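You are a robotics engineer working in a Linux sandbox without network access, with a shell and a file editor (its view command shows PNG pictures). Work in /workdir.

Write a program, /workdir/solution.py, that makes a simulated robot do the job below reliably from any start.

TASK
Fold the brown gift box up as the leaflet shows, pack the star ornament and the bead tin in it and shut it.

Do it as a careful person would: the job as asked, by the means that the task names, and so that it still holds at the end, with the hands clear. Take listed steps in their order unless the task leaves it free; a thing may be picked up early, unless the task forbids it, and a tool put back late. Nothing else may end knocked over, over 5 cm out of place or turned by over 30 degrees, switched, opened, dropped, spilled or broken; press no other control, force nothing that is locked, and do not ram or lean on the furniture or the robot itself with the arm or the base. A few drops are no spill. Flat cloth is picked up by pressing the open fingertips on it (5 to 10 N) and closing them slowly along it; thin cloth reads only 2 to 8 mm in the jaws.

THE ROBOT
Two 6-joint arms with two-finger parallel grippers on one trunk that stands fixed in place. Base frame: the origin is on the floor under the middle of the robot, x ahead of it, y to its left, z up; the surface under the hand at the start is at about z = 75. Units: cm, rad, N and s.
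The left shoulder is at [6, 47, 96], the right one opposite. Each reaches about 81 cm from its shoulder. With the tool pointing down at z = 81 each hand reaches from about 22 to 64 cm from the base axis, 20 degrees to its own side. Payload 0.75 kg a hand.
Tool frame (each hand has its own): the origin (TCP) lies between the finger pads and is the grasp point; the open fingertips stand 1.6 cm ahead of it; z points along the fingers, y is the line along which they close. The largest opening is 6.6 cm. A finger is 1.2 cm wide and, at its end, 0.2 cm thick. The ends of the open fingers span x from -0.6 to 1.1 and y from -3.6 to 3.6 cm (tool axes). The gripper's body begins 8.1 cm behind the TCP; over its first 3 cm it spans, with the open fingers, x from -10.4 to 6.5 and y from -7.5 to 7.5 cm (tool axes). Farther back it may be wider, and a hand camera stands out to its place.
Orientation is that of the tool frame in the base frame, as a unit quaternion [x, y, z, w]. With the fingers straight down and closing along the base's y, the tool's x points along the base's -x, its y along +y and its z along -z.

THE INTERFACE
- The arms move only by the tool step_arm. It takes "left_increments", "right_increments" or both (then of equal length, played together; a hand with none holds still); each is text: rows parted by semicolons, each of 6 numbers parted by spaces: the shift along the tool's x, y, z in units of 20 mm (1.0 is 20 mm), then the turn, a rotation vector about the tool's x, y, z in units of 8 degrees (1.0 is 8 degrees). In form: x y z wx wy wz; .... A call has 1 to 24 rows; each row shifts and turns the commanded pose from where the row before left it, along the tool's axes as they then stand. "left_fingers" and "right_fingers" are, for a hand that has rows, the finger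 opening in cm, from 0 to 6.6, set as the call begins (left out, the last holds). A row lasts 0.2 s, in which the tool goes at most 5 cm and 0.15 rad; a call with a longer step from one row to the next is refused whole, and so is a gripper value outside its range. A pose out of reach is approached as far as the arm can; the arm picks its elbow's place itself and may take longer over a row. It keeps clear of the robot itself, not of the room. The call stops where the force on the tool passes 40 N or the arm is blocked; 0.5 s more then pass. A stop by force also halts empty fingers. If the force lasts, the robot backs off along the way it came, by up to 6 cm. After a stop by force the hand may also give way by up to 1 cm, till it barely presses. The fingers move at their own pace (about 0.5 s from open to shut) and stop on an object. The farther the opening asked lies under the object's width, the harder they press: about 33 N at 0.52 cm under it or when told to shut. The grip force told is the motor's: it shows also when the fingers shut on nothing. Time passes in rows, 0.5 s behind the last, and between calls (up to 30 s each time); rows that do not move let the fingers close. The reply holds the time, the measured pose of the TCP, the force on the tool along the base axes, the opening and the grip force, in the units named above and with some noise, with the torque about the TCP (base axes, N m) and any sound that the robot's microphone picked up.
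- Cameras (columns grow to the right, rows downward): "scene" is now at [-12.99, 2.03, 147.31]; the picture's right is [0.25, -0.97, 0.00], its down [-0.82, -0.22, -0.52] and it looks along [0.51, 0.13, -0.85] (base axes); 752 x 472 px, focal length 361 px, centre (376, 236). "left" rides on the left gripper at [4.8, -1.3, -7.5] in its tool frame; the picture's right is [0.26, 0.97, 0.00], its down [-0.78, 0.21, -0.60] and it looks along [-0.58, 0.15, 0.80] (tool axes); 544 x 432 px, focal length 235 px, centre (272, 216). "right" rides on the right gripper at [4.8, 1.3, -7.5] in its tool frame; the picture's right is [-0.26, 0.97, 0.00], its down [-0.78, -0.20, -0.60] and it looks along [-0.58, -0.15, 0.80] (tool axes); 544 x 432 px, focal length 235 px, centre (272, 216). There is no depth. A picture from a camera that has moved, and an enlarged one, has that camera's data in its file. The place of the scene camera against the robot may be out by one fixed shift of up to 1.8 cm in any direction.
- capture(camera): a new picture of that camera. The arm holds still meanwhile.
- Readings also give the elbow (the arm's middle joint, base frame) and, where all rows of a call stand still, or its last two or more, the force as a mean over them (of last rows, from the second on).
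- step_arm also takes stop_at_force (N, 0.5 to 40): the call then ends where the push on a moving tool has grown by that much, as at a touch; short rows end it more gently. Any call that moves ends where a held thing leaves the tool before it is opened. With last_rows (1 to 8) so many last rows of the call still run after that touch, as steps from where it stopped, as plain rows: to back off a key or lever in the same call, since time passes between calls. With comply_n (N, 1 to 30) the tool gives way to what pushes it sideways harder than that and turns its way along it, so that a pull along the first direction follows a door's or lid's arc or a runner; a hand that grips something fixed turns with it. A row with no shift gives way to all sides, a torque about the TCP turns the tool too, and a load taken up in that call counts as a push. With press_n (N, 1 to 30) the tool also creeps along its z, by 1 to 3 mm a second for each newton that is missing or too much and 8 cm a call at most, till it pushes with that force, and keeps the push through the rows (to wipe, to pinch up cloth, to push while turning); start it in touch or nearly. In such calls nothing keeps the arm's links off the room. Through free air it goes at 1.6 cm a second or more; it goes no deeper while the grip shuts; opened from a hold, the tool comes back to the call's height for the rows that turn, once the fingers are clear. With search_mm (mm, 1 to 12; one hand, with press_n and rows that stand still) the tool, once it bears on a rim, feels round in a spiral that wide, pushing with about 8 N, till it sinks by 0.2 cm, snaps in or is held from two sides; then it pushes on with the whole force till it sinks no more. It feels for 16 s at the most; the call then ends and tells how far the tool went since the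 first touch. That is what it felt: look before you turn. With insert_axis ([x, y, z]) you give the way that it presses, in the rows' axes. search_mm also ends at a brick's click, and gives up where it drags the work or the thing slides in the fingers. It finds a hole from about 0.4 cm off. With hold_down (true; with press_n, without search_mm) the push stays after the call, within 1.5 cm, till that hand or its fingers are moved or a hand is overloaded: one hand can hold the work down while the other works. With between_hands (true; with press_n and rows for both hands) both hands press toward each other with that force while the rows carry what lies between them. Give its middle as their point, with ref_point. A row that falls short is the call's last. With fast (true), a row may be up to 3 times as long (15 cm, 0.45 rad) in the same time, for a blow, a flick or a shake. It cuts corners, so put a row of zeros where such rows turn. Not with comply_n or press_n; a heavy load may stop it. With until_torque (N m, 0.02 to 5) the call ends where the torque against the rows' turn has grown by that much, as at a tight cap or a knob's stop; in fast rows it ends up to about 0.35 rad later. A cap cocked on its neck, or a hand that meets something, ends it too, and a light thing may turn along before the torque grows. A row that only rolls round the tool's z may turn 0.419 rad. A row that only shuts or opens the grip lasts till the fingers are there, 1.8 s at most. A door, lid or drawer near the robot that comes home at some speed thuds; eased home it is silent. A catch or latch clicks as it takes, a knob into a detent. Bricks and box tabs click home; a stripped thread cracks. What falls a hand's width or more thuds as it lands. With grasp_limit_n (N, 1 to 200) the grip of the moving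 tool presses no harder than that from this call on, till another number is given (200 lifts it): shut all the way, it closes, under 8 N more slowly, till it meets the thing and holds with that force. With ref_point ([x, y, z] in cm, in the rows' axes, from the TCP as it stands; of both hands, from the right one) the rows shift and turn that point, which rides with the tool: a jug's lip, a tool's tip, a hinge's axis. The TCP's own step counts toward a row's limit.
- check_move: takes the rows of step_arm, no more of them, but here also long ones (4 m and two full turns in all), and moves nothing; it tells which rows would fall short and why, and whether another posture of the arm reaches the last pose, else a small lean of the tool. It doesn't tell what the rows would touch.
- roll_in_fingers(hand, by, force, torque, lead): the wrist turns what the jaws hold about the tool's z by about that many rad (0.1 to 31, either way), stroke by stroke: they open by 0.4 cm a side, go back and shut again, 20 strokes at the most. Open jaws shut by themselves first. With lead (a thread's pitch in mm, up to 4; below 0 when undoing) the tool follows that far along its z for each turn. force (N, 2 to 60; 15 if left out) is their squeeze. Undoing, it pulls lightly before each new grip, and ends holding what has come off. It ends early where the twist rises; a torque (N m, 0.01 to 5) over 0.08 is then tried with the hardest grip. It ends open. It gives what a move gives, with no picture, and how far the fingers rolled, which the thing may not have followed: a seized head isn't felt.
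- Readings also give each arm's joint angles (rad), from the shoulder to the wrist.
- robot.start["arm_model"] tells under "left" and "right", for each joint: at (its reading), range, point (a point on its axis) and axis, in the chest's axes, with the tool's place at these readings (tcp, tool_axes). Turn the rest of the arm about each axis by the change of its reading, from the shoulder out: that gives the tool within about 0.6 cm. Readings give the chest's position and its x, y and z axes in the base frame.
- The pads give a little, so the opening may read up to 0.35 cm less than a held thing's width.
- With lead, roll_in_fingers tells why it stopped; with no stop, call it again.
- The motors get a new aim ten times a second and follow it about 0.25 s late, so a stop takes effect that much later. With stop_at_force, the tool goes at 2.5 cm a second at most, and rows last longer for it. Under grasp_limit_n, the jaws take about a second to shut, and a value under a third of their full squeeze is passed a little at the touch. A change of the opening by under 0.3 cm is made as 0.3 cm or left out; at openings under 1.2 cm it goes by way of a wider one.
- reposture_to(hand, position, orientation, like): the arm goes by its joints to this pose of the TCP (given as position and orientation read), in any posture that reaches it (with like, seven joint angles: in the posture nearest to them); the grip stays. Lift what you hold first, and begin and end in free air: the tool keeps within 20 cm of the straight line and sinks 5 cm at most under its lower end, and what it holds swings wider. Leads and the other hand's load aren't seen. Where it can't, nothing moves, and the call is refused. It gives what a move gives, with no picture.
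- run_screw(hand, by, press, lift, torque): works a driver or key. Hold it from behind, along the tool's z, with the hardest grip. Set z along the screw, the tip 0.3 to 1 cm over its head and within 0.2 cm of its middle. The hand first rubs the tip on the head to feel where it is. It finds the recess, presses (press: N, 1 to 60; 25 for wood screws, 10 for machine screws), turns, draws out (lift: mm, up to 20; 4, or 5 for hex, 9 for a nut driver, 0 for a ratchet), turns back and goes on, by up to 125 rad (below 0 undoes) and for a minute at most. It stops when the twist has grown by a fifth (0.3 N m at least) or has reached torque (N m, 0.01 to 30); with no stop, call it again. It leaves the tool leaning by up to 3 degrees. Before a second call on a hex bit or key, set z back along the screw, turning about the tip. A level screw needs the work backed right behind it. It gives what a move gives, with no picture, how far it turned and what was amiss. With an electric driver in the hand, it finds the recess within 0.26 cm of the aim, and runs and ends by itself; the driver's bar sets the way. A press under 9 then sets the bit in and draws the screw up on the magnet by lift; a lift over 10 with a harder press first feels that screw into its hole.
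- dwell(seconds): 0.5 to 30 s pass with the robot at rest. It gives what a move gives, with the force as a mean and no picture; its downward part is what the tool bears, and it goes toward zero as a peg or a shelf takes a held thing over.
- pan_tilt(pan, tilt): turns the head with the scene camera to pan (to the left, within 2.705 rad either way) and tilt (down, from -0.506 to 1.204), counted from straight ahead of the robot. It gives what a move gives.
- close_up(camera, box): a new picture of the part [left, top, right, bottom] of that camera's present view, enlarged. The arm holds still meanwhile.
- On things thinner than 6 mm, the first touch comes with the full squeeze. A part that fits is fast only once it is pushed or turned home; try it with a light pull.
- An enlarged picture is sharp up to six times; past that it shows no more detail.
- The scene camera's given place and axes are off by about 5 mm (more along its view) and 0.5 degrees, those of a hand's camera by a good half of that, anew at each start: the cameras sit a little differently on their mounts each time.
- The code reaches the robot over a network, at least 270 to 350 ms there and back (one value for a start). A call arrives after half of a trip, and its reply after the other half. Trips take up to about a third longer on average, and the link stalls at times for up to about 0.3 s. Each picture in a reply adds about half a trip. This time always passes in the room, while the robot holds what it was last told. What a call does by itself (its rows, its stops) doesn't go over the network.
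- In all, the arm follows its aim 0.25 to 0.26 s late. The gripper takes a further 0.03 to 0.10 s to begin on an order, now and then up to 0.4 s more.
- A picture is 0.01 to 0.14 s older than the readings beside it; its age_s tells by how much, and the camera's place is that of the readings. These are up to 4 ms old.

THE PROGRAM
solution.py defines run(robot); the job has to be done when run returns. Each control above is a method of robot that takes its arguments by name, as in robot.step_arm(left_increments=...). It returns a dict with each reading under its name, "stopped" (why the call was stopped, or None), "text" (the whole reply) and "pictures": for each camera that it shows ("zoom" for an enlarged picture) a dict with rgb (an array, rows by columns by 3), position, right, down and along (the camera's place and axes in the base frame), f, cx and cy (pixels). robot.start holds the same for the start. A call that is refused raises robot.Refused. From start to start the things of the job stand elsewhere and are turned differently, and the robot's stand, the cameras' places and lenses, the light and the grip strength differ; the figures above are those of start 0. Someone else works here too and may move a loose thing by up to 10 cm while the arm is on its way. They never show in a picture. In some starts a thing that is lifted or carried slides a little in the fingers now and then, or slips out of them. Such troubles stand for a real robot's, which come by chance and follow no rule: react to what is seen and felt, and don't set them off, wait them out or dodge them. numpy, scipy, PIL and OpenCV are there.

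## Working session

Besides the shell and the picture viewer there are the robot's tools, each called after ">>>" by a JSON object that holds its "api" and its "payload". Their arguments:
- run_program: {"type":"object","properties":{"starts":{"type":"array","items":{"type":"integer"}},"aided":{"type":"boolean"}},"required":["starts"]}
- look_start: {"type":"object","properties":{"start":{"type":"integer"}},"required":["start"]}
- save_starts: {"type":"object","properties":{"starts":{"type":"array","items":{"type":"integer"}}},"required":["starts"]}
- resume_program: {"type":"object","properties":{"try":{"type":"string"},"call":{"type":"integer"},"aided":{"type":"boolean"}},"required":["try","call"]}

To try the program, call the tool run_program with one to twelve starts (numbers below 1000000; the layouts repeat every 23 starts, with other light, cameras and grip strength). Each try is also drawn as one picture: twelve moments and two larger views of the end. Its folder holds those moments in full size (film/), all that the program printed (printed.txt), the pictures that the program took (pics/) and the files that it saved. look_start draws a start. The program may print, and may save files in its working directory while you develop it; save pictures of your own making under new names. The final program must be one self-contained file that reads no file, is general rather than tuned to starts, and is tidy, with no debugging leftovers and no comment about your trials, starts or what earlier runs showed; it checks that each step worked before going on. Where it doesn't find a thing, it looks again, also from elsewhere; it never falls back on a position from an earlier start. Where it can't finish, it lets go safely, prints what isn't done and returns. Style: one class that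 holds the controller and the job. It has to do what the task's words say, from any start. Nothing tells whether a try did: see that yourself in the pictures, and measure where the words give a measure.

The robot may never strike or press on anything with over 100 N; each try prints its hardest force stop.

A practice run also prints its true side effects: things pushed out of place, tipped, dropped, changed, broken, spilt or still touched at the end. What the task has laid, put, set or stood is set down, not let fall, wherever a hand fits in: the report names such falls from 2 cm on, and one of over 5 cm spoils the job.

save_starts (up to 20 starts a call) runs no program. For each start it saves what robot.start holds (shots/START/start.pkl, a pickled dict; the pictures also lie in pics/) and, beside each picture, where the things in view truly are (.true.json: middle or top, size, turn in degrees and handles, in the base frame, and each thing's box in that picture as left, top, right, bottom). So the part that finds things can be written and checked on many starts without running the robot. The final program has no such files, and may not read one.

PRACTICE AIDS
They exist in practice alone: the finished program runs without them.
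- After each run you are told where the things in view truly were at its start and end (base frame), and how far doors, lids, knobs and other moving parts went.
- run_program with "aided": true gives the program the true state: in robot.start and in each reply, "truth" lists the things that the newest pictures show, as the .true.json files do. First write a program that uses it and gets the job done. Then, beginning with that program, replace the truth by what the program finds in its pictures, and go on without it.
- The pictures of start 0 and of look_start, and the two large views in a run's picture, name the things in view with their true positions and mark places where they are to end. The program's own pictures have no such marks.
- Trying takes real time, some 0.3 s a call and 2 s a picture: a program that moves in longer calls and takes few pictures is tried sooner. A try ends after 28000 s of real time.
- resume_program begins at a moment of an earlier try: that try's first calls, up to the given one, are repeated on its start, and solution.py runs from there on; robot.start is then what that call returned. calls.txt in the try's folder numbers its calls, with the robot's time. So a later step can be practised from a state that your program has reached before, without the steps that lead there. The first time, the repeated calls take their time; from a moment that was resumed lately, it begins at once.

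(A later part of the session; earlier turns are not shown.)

View /workdir/shots/13/pics/000_scene.png

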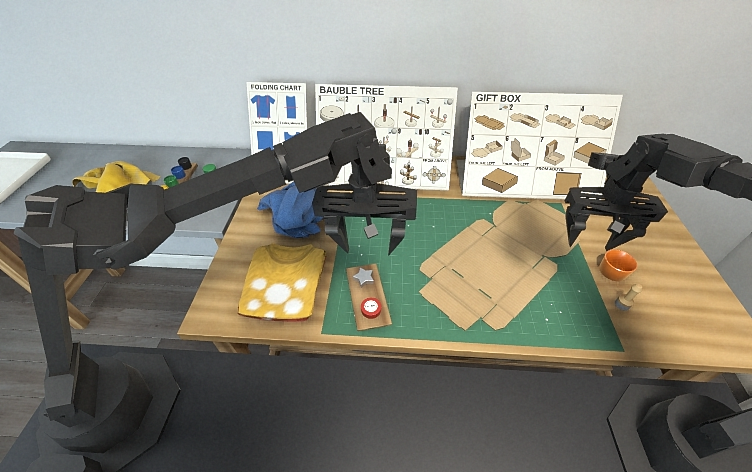

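```bash
cd /workdir && wc -l src/*.py final.py && cat src/f_job.py
```

```text
   297 src/a_geometry.py
   106 src/b2_pictures.py
   331 src/b_stages.py
   277 src/c_control.py
   279 src/d_vision.py
   136 src/e_planner.py
   495 src/f_job.py
  1921 final.py
  3842 total

    # ------------------------------------------------------------------------ what the steps have in common

    def locked(self):
        return self.clicks > 0 and self.angle('front') > 80

    def attempt(self, aim, action, *arguments):
        try:
            action(*arguments)
        except RuntimeError as trouble:
            print(f'Trying to {aim}: {trouble}.')
            return False
        return True

    def let_go(self):
        for hand in self.engaged[::-1]:
            self.attempt('let go', self.withdraw, hand)

    def clear_away(self):
        for hand in HANDS * 2:
            self.attempt('clear away', self.park, hand)

    def review(self):
        """Let go, the hand that came last first, and look at the box from where the hands are and from above."""
        self.let_go()
        views = [self.snap(hand) for hand in HANDS if not self.parked(hand)]
        self.clear_away()
        view, stayed = self.look_down()
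        self.refit([view] + views * stayed, searching=True)

    def insist(self, goal, lack, step, tries):
        """Do a step till the pictures show that nothing is lacking; each near miss earns a little leniency."""
        leniency = 0
        for _ in range(tries):
            if lack() <= leniency:
                return True
            leniency = min(leniency + 1.5, LENIENCY) if lack() < 10 else 0
            self.chosen = None
            if not self.attempt(goal, step) and self.chosen:
                self.chosen[0].failures.append(self.chosen[1])
            self.review()
        return lack() <= LENIENCY

    def reach(self, way, tip, jaws, searching=False):
        """Bring a hand to where its work begins, and make sure that the box is still where it was."""
        self.withdraw(way.hand)
        self.arms[way.hand].flip = way.flip
        tool = self.tool_for(way.hand, tip)
        centres, radii = (part[:-2 * len(FINGER)] for part in arm_balls(way.hand, tool, jaws))
        if clearance(centres, radii, self.obstacles + [TABLE]) < -.7:
            raise RuntimeError(f'there is no room for the {way.hand} hand')
        self.travel(way.hand, tool, jaws)
        views = [self.snap(way.hand)]
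        if not self.engaged:
            view, stayed = self.look_down()
            if not stayed:
                raise RuntimeError('the box has moved')
            views.append(view)
        elif searching:
            views.append(self.snap('scene'))
        self.refit(views, searching)
        return views[0]

    def take(self, way, grip, jaws=2.5, depth=2.1, thickness=(.1, .6)):
        """Clasp a panel; `grip` gives the tip frame by the estimate as it then stands."""
        self.reach(way, back_off(grip(), depth + 2.5), jaws)
        self.settle(way.hand, back_off(grip(), depth + .7))
        self.go(way.hand, grip(), pace=1.5)
        self.seize(way.hand, *thickness)

    def hold_front(self, way):
        self.take(way, lambda: front_grip(way), depth=3.6, thickness=(.55, 1.3))

    def bear_on(self, way, spot, force):
        self.reach(way, back_off(spot, 5), 0)
        self.settle(way.hand, above(spot, .8))
        self.go(way.hand, spot, (spot, down(force)), pace=1.2)

    def overbend(self, hand, name, grip, top, rest):
        """Card springs back, so take a crease well past its place, let it set there and ease it back."""
        start = self.angle(name)
        top = next((angle for angle in range(top, top - 12, -2) if self.attainable(hand, self.tool_for(hand, grip(angle + 1)))), top)
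        self.expect({name: rest})
        self.go(hand, *[grip(angle) for angle in np.linspace(start, top, 12)])
        self.pause(5)
        self.go(hand, *[grip(angle) for angle in np.linspace(top, rest + 2, 7)])

    # ------------------------------------------------------------------------ the steps

    def look_round(self):
        """Find the mat and the flat box, and learn from it how each arm's readings err."""
        for hand in HANDS:
            self.travel(hand, PARKED[hand], WIDE)
        self.locate()
        self.refit(self.look_down()[:1])
        self.survey()
        for hand in HANDS:
            view = self.overlook(hand, self.state[PLACE][:2])
            for spans in ((6, 6, 12), (1.5, 1.5, 4)):
                self.sight_box(view, spans)
            self.refit([view])
            self.park(hand)
        self.plan()

    def overlook(self, hand, spot):
        """A picture of a spot on the table, taken by a hand from well above."""
        heading = np.degrees(np.arctan2(*(SHOULDER[hand][:2] - spot)[::-1]))
        poses = (shift(*spot, MAT_HEIGHT) @ rz(heading) @ shift(back, 0, 19) @ ry(back - 10) @ rz(180) @ DOWN
                 for back in range(10, 40, 4))
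        self.travel(hand, next((pose for pose in poses if self.solve(hand, pose)[1] > 3), PARKED[hand]), WIDE)
        return self.snap(hand)

    def pinch(self, name, angle, way):
        """Break a crease of the flat card: one finger bears on this side of it, the other prises the edge up.

        The card is thin, so each finger first feels how high it lands, which tells the roll that sets both down.
        """
        hand, rise, span = way.hand, LENGTHS[name] * sin(angle), LENGTHS[name] * cos(angle)
        jaws, press = span + 1.25, down(15 if angle > 6 else 20)

        def pivot(height, roll, opening=jaws):
            return astride(name, way, -.5, height, roll, -opening / 2)

        def touch(pose, finger):
            self.go(hand, pose, (pose, press), pace=.5, wait=1)
            return apply(self.tip(hand, True), [(0, finger, 0)])[0, 2] - TIP_HALF_WIDTH * abs(sin(way.lean))

        self.reach(way, pivot(rise + 3, 0), WIDE)
        self.settle(hand, pivot(rise + 1.3, -2), jaws=jaws)
        mat = touch(pivot(jaws * sin(7), -7), jaws / 2)
        card = touch(pivot(mat + CARD, 2), -jaws / 2)
< truncated lines 191-286 >
...ront_push(way, 40, 7.9))

    def stand_sides(self, way):
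        """Hold both sides upright: the jaws bear on the back ears' sloping corners and squeeze them together."""
        self.reach(way, above(over_ears(way, self.shape()), 4), WIDE)
        corners, lean = over_ears(way, self.shape()), 92 - self.angle('left side', 'right side') / 2
        self.settle(way.hand, above(corners, .8))
        self.go(way.hand, corners, (corners, down(14)), pace=.4, wait=1)
        drift = 0
        for sink in 4.6 * np.radians(np.linspace(0, lean, int(max(lean, 0) / 3) + 2)[1:]):
            drift += .7 * (self.tip(way.hand, measured=True) - corners)[1, 3]
            self.go(way.hand, (shift(0, -drift, -sink) @ corners, down(14)), jaws=WIDE - 2 * sink, wait=2, grasp_limit_n=7)
        self.expect({'left side': 90, 'right side': 90})

    def press_tabs(self, way, presser):
        """One hand bears on the wall's top while the other slides down it in a light grip, which draws the inner wall along."""
        spot, grip = finger_on(presser, 5.8), self.tip(way.hand, measured=True)
        self.reach(presser, above(spot, 2.5), 0)
        self.settle(presser.hand, above(spot, .7))
        self.go(presser.hand, spot, (above(spot, -.4), down(15)), wait=1)
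        self.arms[way.hand].holding = False
        self.go(way.hand, (grip, down(8)), jaws=self.opening(way.hand) - .12, wait=2)
        for force, depth in ((20, .4), (26, .8), (31, 1.1), (33, 1.4)):
            self.go_together({presser.hand: [(above(spot, -.4), down(force))] * 6, way.hand: [(above(grip, -depth), down(17))]}, pace=.15)
            if self.clicks:
                self.go(way.hand, self.tip(way.hand, measured=True))
                self.grip(way.hand, 2.5)
                return self.go(presser.hand, (above(spot, -.4), down(31)), wait=6)
        raise RuntimeError('the tabs have not clicked')

    def roll_front(self):
        """Roll the inner wall over the ears, squeeze it against the front wall and press its tabs home."""
        way, clamp, presser = self.begin(('roll',))
        self.stand_sides(clamp)
        rest = np.array([self.angle(name) for name in ROLLED])
        path = [(*np.maximum(step[:3], np.minimum(rest, (60, 40, 85))), *step[3:]) for step in ROLL]
        self.reach(way, shift(0, 2.5, .5) @ rolling(way, *path[0]), path[0][4])
        self.settle(way.hand, shift(y=1.2) @ rolling(way, *path[0]))
        self.expect(dict(zip(ROLLED, ROLL[-1])))
        self.clicks = 0
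        try:
            for step in path:
                *_, jaws, inward, downward = step
                self.go(way.hand, (rolling(way, *step), (0, -inward, -downward)), jaws=jaws, pace=1, swing=4, wait=3, grasp_limit_n=200)
            self.seize(way.hand, .55, 1.7)
            self.press_tabs(way, presser)
        finally:
            self.expect(dict(zip(ROLLED, (90, 90, 90) if self.clicks else (55, 30, 75))))
            if self.clicks:
                del self.unsure['top'], self.unsure['inner']
            else:
                self.withdraw(clamp.hand)
                self.unroll(way, path[::-2] + path[:1])

    def unroll(self, way, path):
        """An inner wall that has not locked springs against the jaws, so ease it out the way that it went in."""
        self.arms[way.hand].gripping = self.arms[way.hand].holding = False
        for step in path:
            self.go(way.hand, shift(y=.3) @ rolling(way, *step), jaws=max(step[4] + 1, self.opening(way.hand)), pace=1)
        self.go(way.hand, shift(0, 2.5, .5) @ rolling(way, *path[-1]))

    def fold_front(self):
        if self.angle('front') < 16:
            self.curl_front()
        elif self.angle('front') < 42:
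            self.push_front()
        else:
            self.roll_front()

    def fold_back(self):
        """One hand tips the box so that the other can take the flap, and by it raises the back wall and creases the lid."""
        way, holder = self.begin(('back',))
        hand, first = way.hand, lowering(*(self.angle(name) for name in ('back', 'lid', 'flap')))
        self.hold_front(holder)
        grip = self.tip(holder.hand)
        self.arms[hand].flip = way.flip
        self.travel(hand, self.tool_for(hand, back_off(flap_grip(way, *first[0]), 7)), 6.4)
        self.expect(dict(back=41, lid=12, flap=0))
        try:
            self.go(holder.hand, *[tilted(tilt) @ grip for tilt in np.linspace(0, first[0][0], 6)], swing=4)
            self.settle(hand, back_off(flap_grip(way, *first[0]), 3.7))
            self.go(hand, flap_grip(way, *first[0]), pace=1.5)
            self.seize(hand)
            self.go_together({hand: [flap_grip(way, *angles) for angles in first],
                              holder.hand: [tilted(angles[0]) @ grip for angles in first]}, 9, 20)
        except RuntimeError:
            self.withdraw(hand)
            self.go(holder.hand, grip, swing=3)
            raise
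        for path in (ERECT, CREASE_LID[:-1]):
            self.go(hand, *[flap_grip(way, *angles) for angles in path], pace=2.5)
            self.pause(4)
        self.go(hand, flap_grip(way, *CREASE_LID[-1]), pace=2.5)

    def fold_wing(self, name):
        self.stages['wing', name].tasks[0] = wing_task(name, self.shape())
        self.tabulate(('wing', name))
        way, holder = self.begin(('wing', name))
        self.hold_front(holder)
        self.take(way, lambda: wing_grip(name, way, self.shape(), self.angle(name)), 3, 1.6)
        self.expect(dict(flap=-10))
        self.overbend(way.hand, name, lambda angle: wing_grip(name, way, self.shape(), angle), WING_BEND, 90)

    def fold_flap(self):
        way, holder = self.begin(('flap',))
        self.hold_front(holder)
        self.take(way, lambda: flap_grip(way, 0, *(self.angle(name) for name in ('back', 'lid', 'flap'))), 3, 2.4)
        ahead = [angles for angles in FOLD_FLAP if angles[3] > self.angle('flap') + 8]
        self.expect(dict(back=41, lid=13, flap=65))
        for path, pull, seconds in ((ahead, 5, 4), (LIFT_LID, 3, 2.5)):
            self.go(way.hand, *[(flap_grip(way, *angles), pull * face(90 - sum(angles[1:3]))) for angles in path], pace=2)
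            self.pause(seconds)
        self.go(way.hand, flap_grip(way, 0, 44, 12, 68), pace=2)

    def seek(self, name):
        """Look for a thing all over the mat: from the head, then in the box and round it with the hands."""
        self.survey()
        middle, spans = (*self.mat.mean(0), 0), np.ptp(self.mat, axis=0) / 2 + 4
        found = self.find_thing(name, self.snap('scene', grid(*(self.mat.T + (-5, 5)), [MAT_HEIGHT])), middle, spans)
        for hand, aside in (('left', 0), ('left', 20), ('right', -20)):
            if found is None:
                found = self.find_thing(name, self.overlook(hand, self.state[PLACE][:2] + (0, aside)), middle, spans)
                self.park(hand)
        if found is None:
            raise RuntimeError('it is not to be seen')
        self.things[name] = found
        return lying(found.place, found.height)

    def packed(self, name):
        found = self.things.get(name)
        return found is not None and np.abs(apply(inverse(self.box()), [(*found.place[:2], 0)])[0, :2]).max() < 6

    def pack(self, name):
        thing, pose = THINGS[name], self.seek(name)
        if self.packed(name):
            return
        fixed = self.obstacles[len(self.clutter):]
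        effort = [self.strain(hand, self.state[None, PLACE], fetching(thing, inverse(self.box()) @ pose), fixed).min() for hand in HANDS]
        self.begin(('seat', name), np.array(effort)[:, None])
        fetch = fetching(thing, inverse(self.box()) @ pose, self.shape())
        costs = np.vstack([self.strain(hand, self.state[None, PLACE], fetch, fixed) for hand in HANDS])
        way = way_of(fetch, *np.unravel_index(costs.argmin(), costs.shape))
        hand, found = way.hand, self.things[name]

        def grip():
            return inverse(self.box()) @ lying(found.place, found.height) @ thing_grip(thing, way)

        view = self.reach(way, back_off(grip(), 7), WIDE)
        for _ in range(2):
            before, found = found, self.find_thing(name, view, found.place, (11, 11))
            if found is None or np.linalg.norm((found.place - before.place)[:2]) > 2.5:
                raise RuntimeError('it has moved')
            self.settle(hand, above(grip(), 2.6))
            view = self.snap(hand)
        self.go(hand, grip(), pace=1.2)
        self.seize(hand, *thing.width, force=14)
        self.go(hand, above(grip(), 2.5), pace=1.5)
        self.seize(hand, *thing.width, force=14)
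        self.go(hand, above(grip(), 6.2), seated(thing, way, 6.3), pace=2)
        self.settle(hand, seated(thing, way, 1.2))
        self.go(hand, seated(thing, way), (seated(thing, way), down(4)), pace=.6)
        self.grip(hand, self.opening(hand) + .9)
        self.go(hand, above(self.tip(hand), 6), free=True)
        self.engaged.remove(hand)
        self.arms[hand].gripping = self.arms[hand].holding = False
        seat = place_of(self.box() @ shift(thing.seat, -.2))
        self.things[name] = self.find_thing(name, self.snap(hand), seat, (4, 4))

    def steady_front(self, way):
        """Press the front wall's tabs fully home once more, then bear on it from where the lid will not come."""
        self.bear_on(way, top_press(way), 32)
        self.pause(1.5)
        self.go(way.hand, top_press(way), above(top_press(way), 1.5))
        self.settle(way.hand, above(front_press(way), 1.5), above(front_press(way), .8))
        self.go(way.hand, front_press(way), (front_press(way), down(16)), pace=1.2)

    def tuck_flap(self, way, pusher, push):
        """One finger curls the flap in while the other draws the lid down after it; the pushing hand backs them."""
        self.reach(way, tucking(way, 'flap', 56, self.angle('flap'), 2.3, gap=3), TUCK_JAWS, searching=True)
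        lid, flap = self.angle('lid'), self.angle('flap')
        self.expect(dict(back=45, lid=24, flap=75))
        if lid < 45:
            raise RuntimeError('a wing has caught on a side')
        self.settle(way.hand, tucking(way, 'flap', lid, flap, 2.3, gap=1))
        path = [(lid, angle, 2.3) for angle in np.linspace(flap, TUCK_BEND, 3)]
        path += [(angle, TUCK_BEND, (TUCK_JAWS * sin(angle + TUCK_SLOPE) - .19) / sin(TUCK_BEND))
                 for angle in (62, 68, 73, 77, 80) if angle > lid]
        for step in path:
            force = tuck_force(*step, flap) + down(2 * (step[0] > lid))
            self.go_together({way.hand: [(tucking(way, 'flap', *step), force)],
                              pusher.hand: [(push[0], push[1] - (0, .8 * force[1], 0))]}, pace=.5)
        self.go_together({way.hand: [(tucking(way, 'lid', 80, 0, 12.94, 60), down(2)), (tucking(way, 'lid', 81, 0, 12.94, 75), down(3))],
                          pusher.hand: [push]}, swing=3)
        self.press_lid(way)

    def press_lid(self, way):
        """One finger pushes the lid down till the other meets the front wall, so that it ends level."""
        self.unsure.update(back=45, lid=24, flap=75)
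        self.expect(dict(back=90, lid=89, flap=90))
        level = tucking(way, 'lid', 90, 0, 12.7, 90)
        self.go(way.hand, (tucking(way, 'lid', 82, 0, 12.8, 90), down(2)), (level, down(3)), (level, down(12)), pace=.5, swing=3, wait=6)

    def shut(self):
        """Push the back wall upright and the lid over till the wings have entered, then tuck the flap in."""
        way, presser, tucker = self.begin(('shut',))
        if self.angle('back', 'lid') > 165:
            self.reach(tucker, tucking(tucker, 'lid', 70, 0, 12.8, 90), TUCK_JAWS)
            self.settle(tucker.hand, tucking(tucker, 'lid', self.angle('back', 'lid') - 93, 0, 12.8, 90))
            return self.press_lid(tucker)
        self.steady_front(presser)

        def first():
            return self.angle('back'), self.angle('lid'), 11.5, max(17, self.angle('back', 'lid') - 32), 0

        self.reach(way, back_off(lid_push(way, *first(), gap=1.2), 2.5), SWING_JAWS)
        self.settle(way.hand, lid_push(way, *first(), gap=.8))
        path = [first()] + [step for step in SWING if step[0] + step[1] > self.angle('back', 'lid') + 8]
        self.expect(dict(back=90, lid=55))
        steps = [(lid_push(way, *step), step[4] * face(-step[0] - step[1]) + down(step[4] / 4)) for step in path]
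        try:
            self.go(way.hand, *steps, pace=.6)
            push = steps[-1][0], steps[-1][1] - (0, 1.5, 0)
            self.go(way.hand, push)
            self.go(presser.hand, front_press(presser), shift(0, 3.7, 3) @ front_press(presser))
            self.engaged.remove(presser.hand)
            del self.unsure['back']
            self.tuck_flap(tucker, way, push)
        finally:
            self.withdraw(tucker.hand)
            back = [lid_push(way, *step, gap=.6) for step in path[::-1]]
            self.go(way.hand, *[tip for tip in back if tip[1, 3] < self.tip(way.hand)[1, 3]], pace=1.2)

    # ------------------------------------------------------------------------ the job

    def goals(self):
        """The job in the leaflet's order: each goal with what it lacks, the step toward it and the tries it may take."""
        def crease(name, way, least, step, tries=4):
            return f'fold the {name} {way}', lambda: least - self.angle(name), partial(step, name), tries

        def thing(name):
            return f'pack the {name}', lambda: BARRED * (not self.packed(name)), partial(self.pack, name), 7

        return [*(crease(f'{side} side', 'up', 77, self.fold_side, 12) for side in SIDES),
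                *(crease(f'{side} back ear', 'in', 82, self.fold_ear) for side in SIDES),
                ('loosen the inner wall', lambda: 24 - self.angle(*ROLLED), self.loosen_inner, 9),
                *(crease(f'{side} front ear', 'in', 82, self.fold_ear) for side in SIDES),
                ('fold the front up and roll it in', lambda: BARRED * (not self.locked()), self.fold_front, 9),
                *(crease(f'{side} back ear', 'clear of the back', 84, self.fold_ear) for side in SIDES),
                ('fold the back up', lambda: 33 - self.angle('back'), self.fold_back, 4),
                *(crease(f'{side} wing', 'in', 88, self.fold_wing) for side in SIDES),
                ('fold the flap in', lambda: max(57 - self.angle('flap'), 45 - self.angle('back', 'lid')), self.fold_flap, 4),
                *map(thing, THINGS),
                ('shut the lid', lambda: 176 - self.angle('back', 'lid'), self.shut, 5)]

    def run(self):
        goals = self.goals()
        try:
            self.look_round()
            while goals and self.insist(*goals[0]):
                del goals[0]
        except RuntimeError as trouble:
            print(f'Stopped: {trouble}.')
        self.let_go()
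        self.clear_away()
        print('Not done: ' + '; '.join(goal[0] for goal in goals) if goals else 'The box is folded, packed and shut.')


def run(robot):
    GiftBoxJob(robot).run()
```

```bash
cd /workdir && cat src/e_planner.py
```

```text
    # ------------------------------------------------------------------------ the planner

    def strain(self, hand, places, task, obstacles=None):
        """What each way of doing a task costs a hand, with the box at each of the places."""
        balls, costs = hand_balls(task.opening), []
        for some in np.array_split(places, task.tools.size * len(places) // 500000 + 1):
            tools = lying(some, MAT_HEIGHT)[:, None, None] @ task.tools
            joints, slack = self.solve(hand, tools)
            cost = (task.costs + shortfall(joint_margin(joints).min(-1) - .03, .25) + shortfall(slack.min(-1) - task.slack, 2.5)
                    + .1 * np.abs(joints[..., 5]).max(-1) + BARRED * (np.abs(np.diff(joints, axis=-2)) > 3.3).any((-1, -2)))
            viable = cost < BARRED
            centres = apply(tools[viable], balls[:, :3])
            off_mat = ((centres[..., -2:, 0] < self.mat[0, 0] + 1) & (centres[..., -2:, 2] < MAT_HEIGHT + 1.3)).any((-1, -2))
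            cost[viable] += shortfall(clearance(centres, balls[:, 3], obstacles or self.obstacles).min(-1) + .2, 1.5) + BARRED * off_mat
            costs.append(cost)
        return np.vstack(costs)

    def crowding(self, places, shape):
        """What it costs that the box comes near other things, or that its base leaves the mat."""
        rim = apply(lying(places, MAT_HEIGHT), rim_points(shape))
        return (shortfall(clearance(rim, 0, self.obstacles) - .3, 1.2)
                + shortfall(rim[..., PIECES.panel == 0, 0].min(-1) - self.mat[0, 0] + 3.5, 3.5))

    def passage(self):
        """What it costs to slide the box to each of the places."""
        here = self.state[PLACE]
        costs = self.crowding(np.linspace(here, self.places, 6), self.shape())
        return np.maximum(0, costs[1:].max(0) - costs[0]) + np.linalg.norm((self.places - here) / (20, 20, 60), axis=1)

    def weigh(self, key, places):
        """The cost of a stage for each place of the box, leading hand and way, and the other hand's best ways."""
        first, *others = self.stages[key].tasks
        costs = np.stack([self.strain(hand, places, first) for hand in HANDS], 1)
        partners = np.zeros((len(others),) + costs.shape, np.int16)
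        middle = lying(places.mean(0), MAT_HEIGHT)
        for lead, (hand, other) in enumerate((HANDS, HANDS[::-1])):
            for number, task in enumerate(others):
                helping = self.strain(other, places, task)
                mine, theirs = (part.min(0) < part.min() + 6 for part in (costs[:, lead], helping))
                clash = shortfall(arm_gaps(arm_balls(hand, middle @ first.tools[mine, -number:], first.opening),
                                           arm_balls(other, middle @ task.tools[theirs], task.opening)) - ARM_GUARD, 3.5)
                costs[:, lead, ~mine] += BARRED
                for row, offers in enumerate(helping[:, theirs]):
                    costs[row, lead, mine] += (clash + offers).min(1)
                    partners[number, row, lead, mine] = np.flatnonzero(theirs)[(clash + offers).argmin(1)]
        return costs, partners

    def plan(self):
        """Work out, from the last stage backward, what each place of the box is worth for the rest of the job."""
        (near, right), (_, left) = self.mat
        places = grid(np.arange(near + 6, near + 23, 2), np.arange(max(right + 15, -28), min(left - 15, 28), 1.5),
                      180 * round(self.state[2] / 180) + np.arange(-37.5, 55, 7.5))
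        crowding = {key: self.crowding(places, stage.shape) for key, stage in self.stages.items()}
        self.places = places[np.min(list(crowding.values()), 0) < BARRED]
        later = np.zeros(len(self.places))
        for key, stage in reversed(self.stages.items()):
            self.tabulate(key)
            stage.later, worth = later, stage.table.min((1, 2)) + later
            later = np.minimum(worth - worth.min(), MOVE_COST)

    def tabulate(self, key):
        stage = self.stages[key]
        crowding = self.crowding(self.places, stage.shape)
        stage.table = np.full((len(self.places), 2, len(stage.tasks[0].costs)), 3. * BARRED)
        stage.table[crowding < BARRED] = self.weigh(key, self.places[crowding < BARRED])[0]
        stage.table += crowding[:, None, None]

    def disfavour(self, key, places):
        """A way that has failed costs more, and so does its hand near the place where it failed."""
        costs = np.zeros((len(places),) + self.stages[key].table.shape[1:])
        for place, (lead, option) in self.stages[key].failures:
            costs[:, lead] += 1.2 * np.exp(-(((places - place) / (4, 4, 12)) ** 2).sum(1))[:, None]
            costs[:, lead, option] += 1
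        return costs

    def choose(self, key, extra=0., held=None):
        """The hands and ways for a stage with the box where it is, and their cost."""
        stage, here = self.stages[key], self.state[None, PLACE]
        costs, partners = self.weigh(key, here)
        costs = (costs + extra + self.disfavour(key, here))[0]
        lead, option = held.index if held else np.unravel_index(costs.argmin(), costs.shape)
        ways = [way_of(stage.tasks[0], lead, option)]
        ways += [way_of(task, 1 - lead, partner[0, lead, option]) for task, partner in zip(stage.tasks[1:], partners)]
        return ways, costs[lead, option]

    def begin(self, key, extra=0.):
        """Move the box first if that pays, then share the stage's tasks out between the hands."""
        stage = self.stages[key]
        worth = (stage.table + extra + self.disfavour(key, self.places)).min((1, 2)) + stage.later
        for price in (MOVE_COST, 3 * MOVE_COST, BARRED, None):
            ways, cost = self.choose(key, extra)
            nearest = np.linalg.norm((self.places - self.state[PLACE]) / (1, 1, 4), axis=1).argmin()
            if price is None or not self.move_box(worth, cost + stage.later[nearest] - price):
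                break
        self.chosen = stage, (self.state[PLACE].copy(), ways[0].index)
        return ways

    def move_box(self, worth, bid):
        """Take the box by a standing wall to a better place, if there is one that is worth less than the bid."""
        walls = ['front'] if self.locked() else [name for name in ('right side', 'left side') if self.angle(name) > 62]
        if worth.min() >= bid or not walls:
            return False
        self.survey()
        worth, offers = worth + self.passage(), []
        for name in walls:
            grips = holding_front() if name == 'front' else carrying(name, self.angle(name))
            for lead, hand in enumerate(HANDS):
                effort = np.maximum(self.strain(hand, self.places, grips), self.strain(hand, self.state[None, PLACE], grips))
                costs = (worth[:, None] + effort / 3 + BARRED * (effort > BARRED)).min(0)
                offers.append((costs.min(), name, way_of(grips, lead, costs.argmin())))
        cost, name, way = min(offers, key=lambda offer: offer[0])
        if cost >= bid + 1:
            return False
        if name == 'front':
            self.hold_front(way)
        else:
            self.take(way, lambda: side_grip(name, way, self.angle(name)))
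        self.haul(way.hand, worth - self.passage())
        self.review()
        return True

    def haul(self, hand, worth, lift=.3):
        """Slide the box, held by a wall, to the best of the places that this grip can take it to."""
        tip, here = self.tip(hand), self.state[PLACE].copy()
        tool = tip @ rz(self.arms[hand].flip) @ TIP_TO_TOOL
        grip = Record(tools=np.array([[tool, back_off(tool, 4)]]), costs=0, opening=1, slack=.5)
        effort = self.strain(hand, self.places, grip)[:, 0]
        swing = np.abs(self.solve(hand, lying(self.places, MAT_HEIGHT) @ tool)[0] - self.arms[hand].aim).max(1)
        there = self.places[np.argmin(worth + self.passage() + effort / 3 + BARRED * ((effort > BARRED) | (swing > 2.5)))]
        path = inverse(self.box()) @ lying(np.linspace(here, there, 4), MAT_HEIGHT) @ tip
        try:
            self.go(hand, *above(path, lift), path[-1], pace=1.5, swing=4)
        finally:
            moved = inverse(self.box()) @ self.tool(hand, self.arms[hand].aim) @ inverse(tool)
            self.state[PLACE] = np.r_[place_of(self.box() @ moved)[:2], here[2] + place_of(moved)[2]]
```

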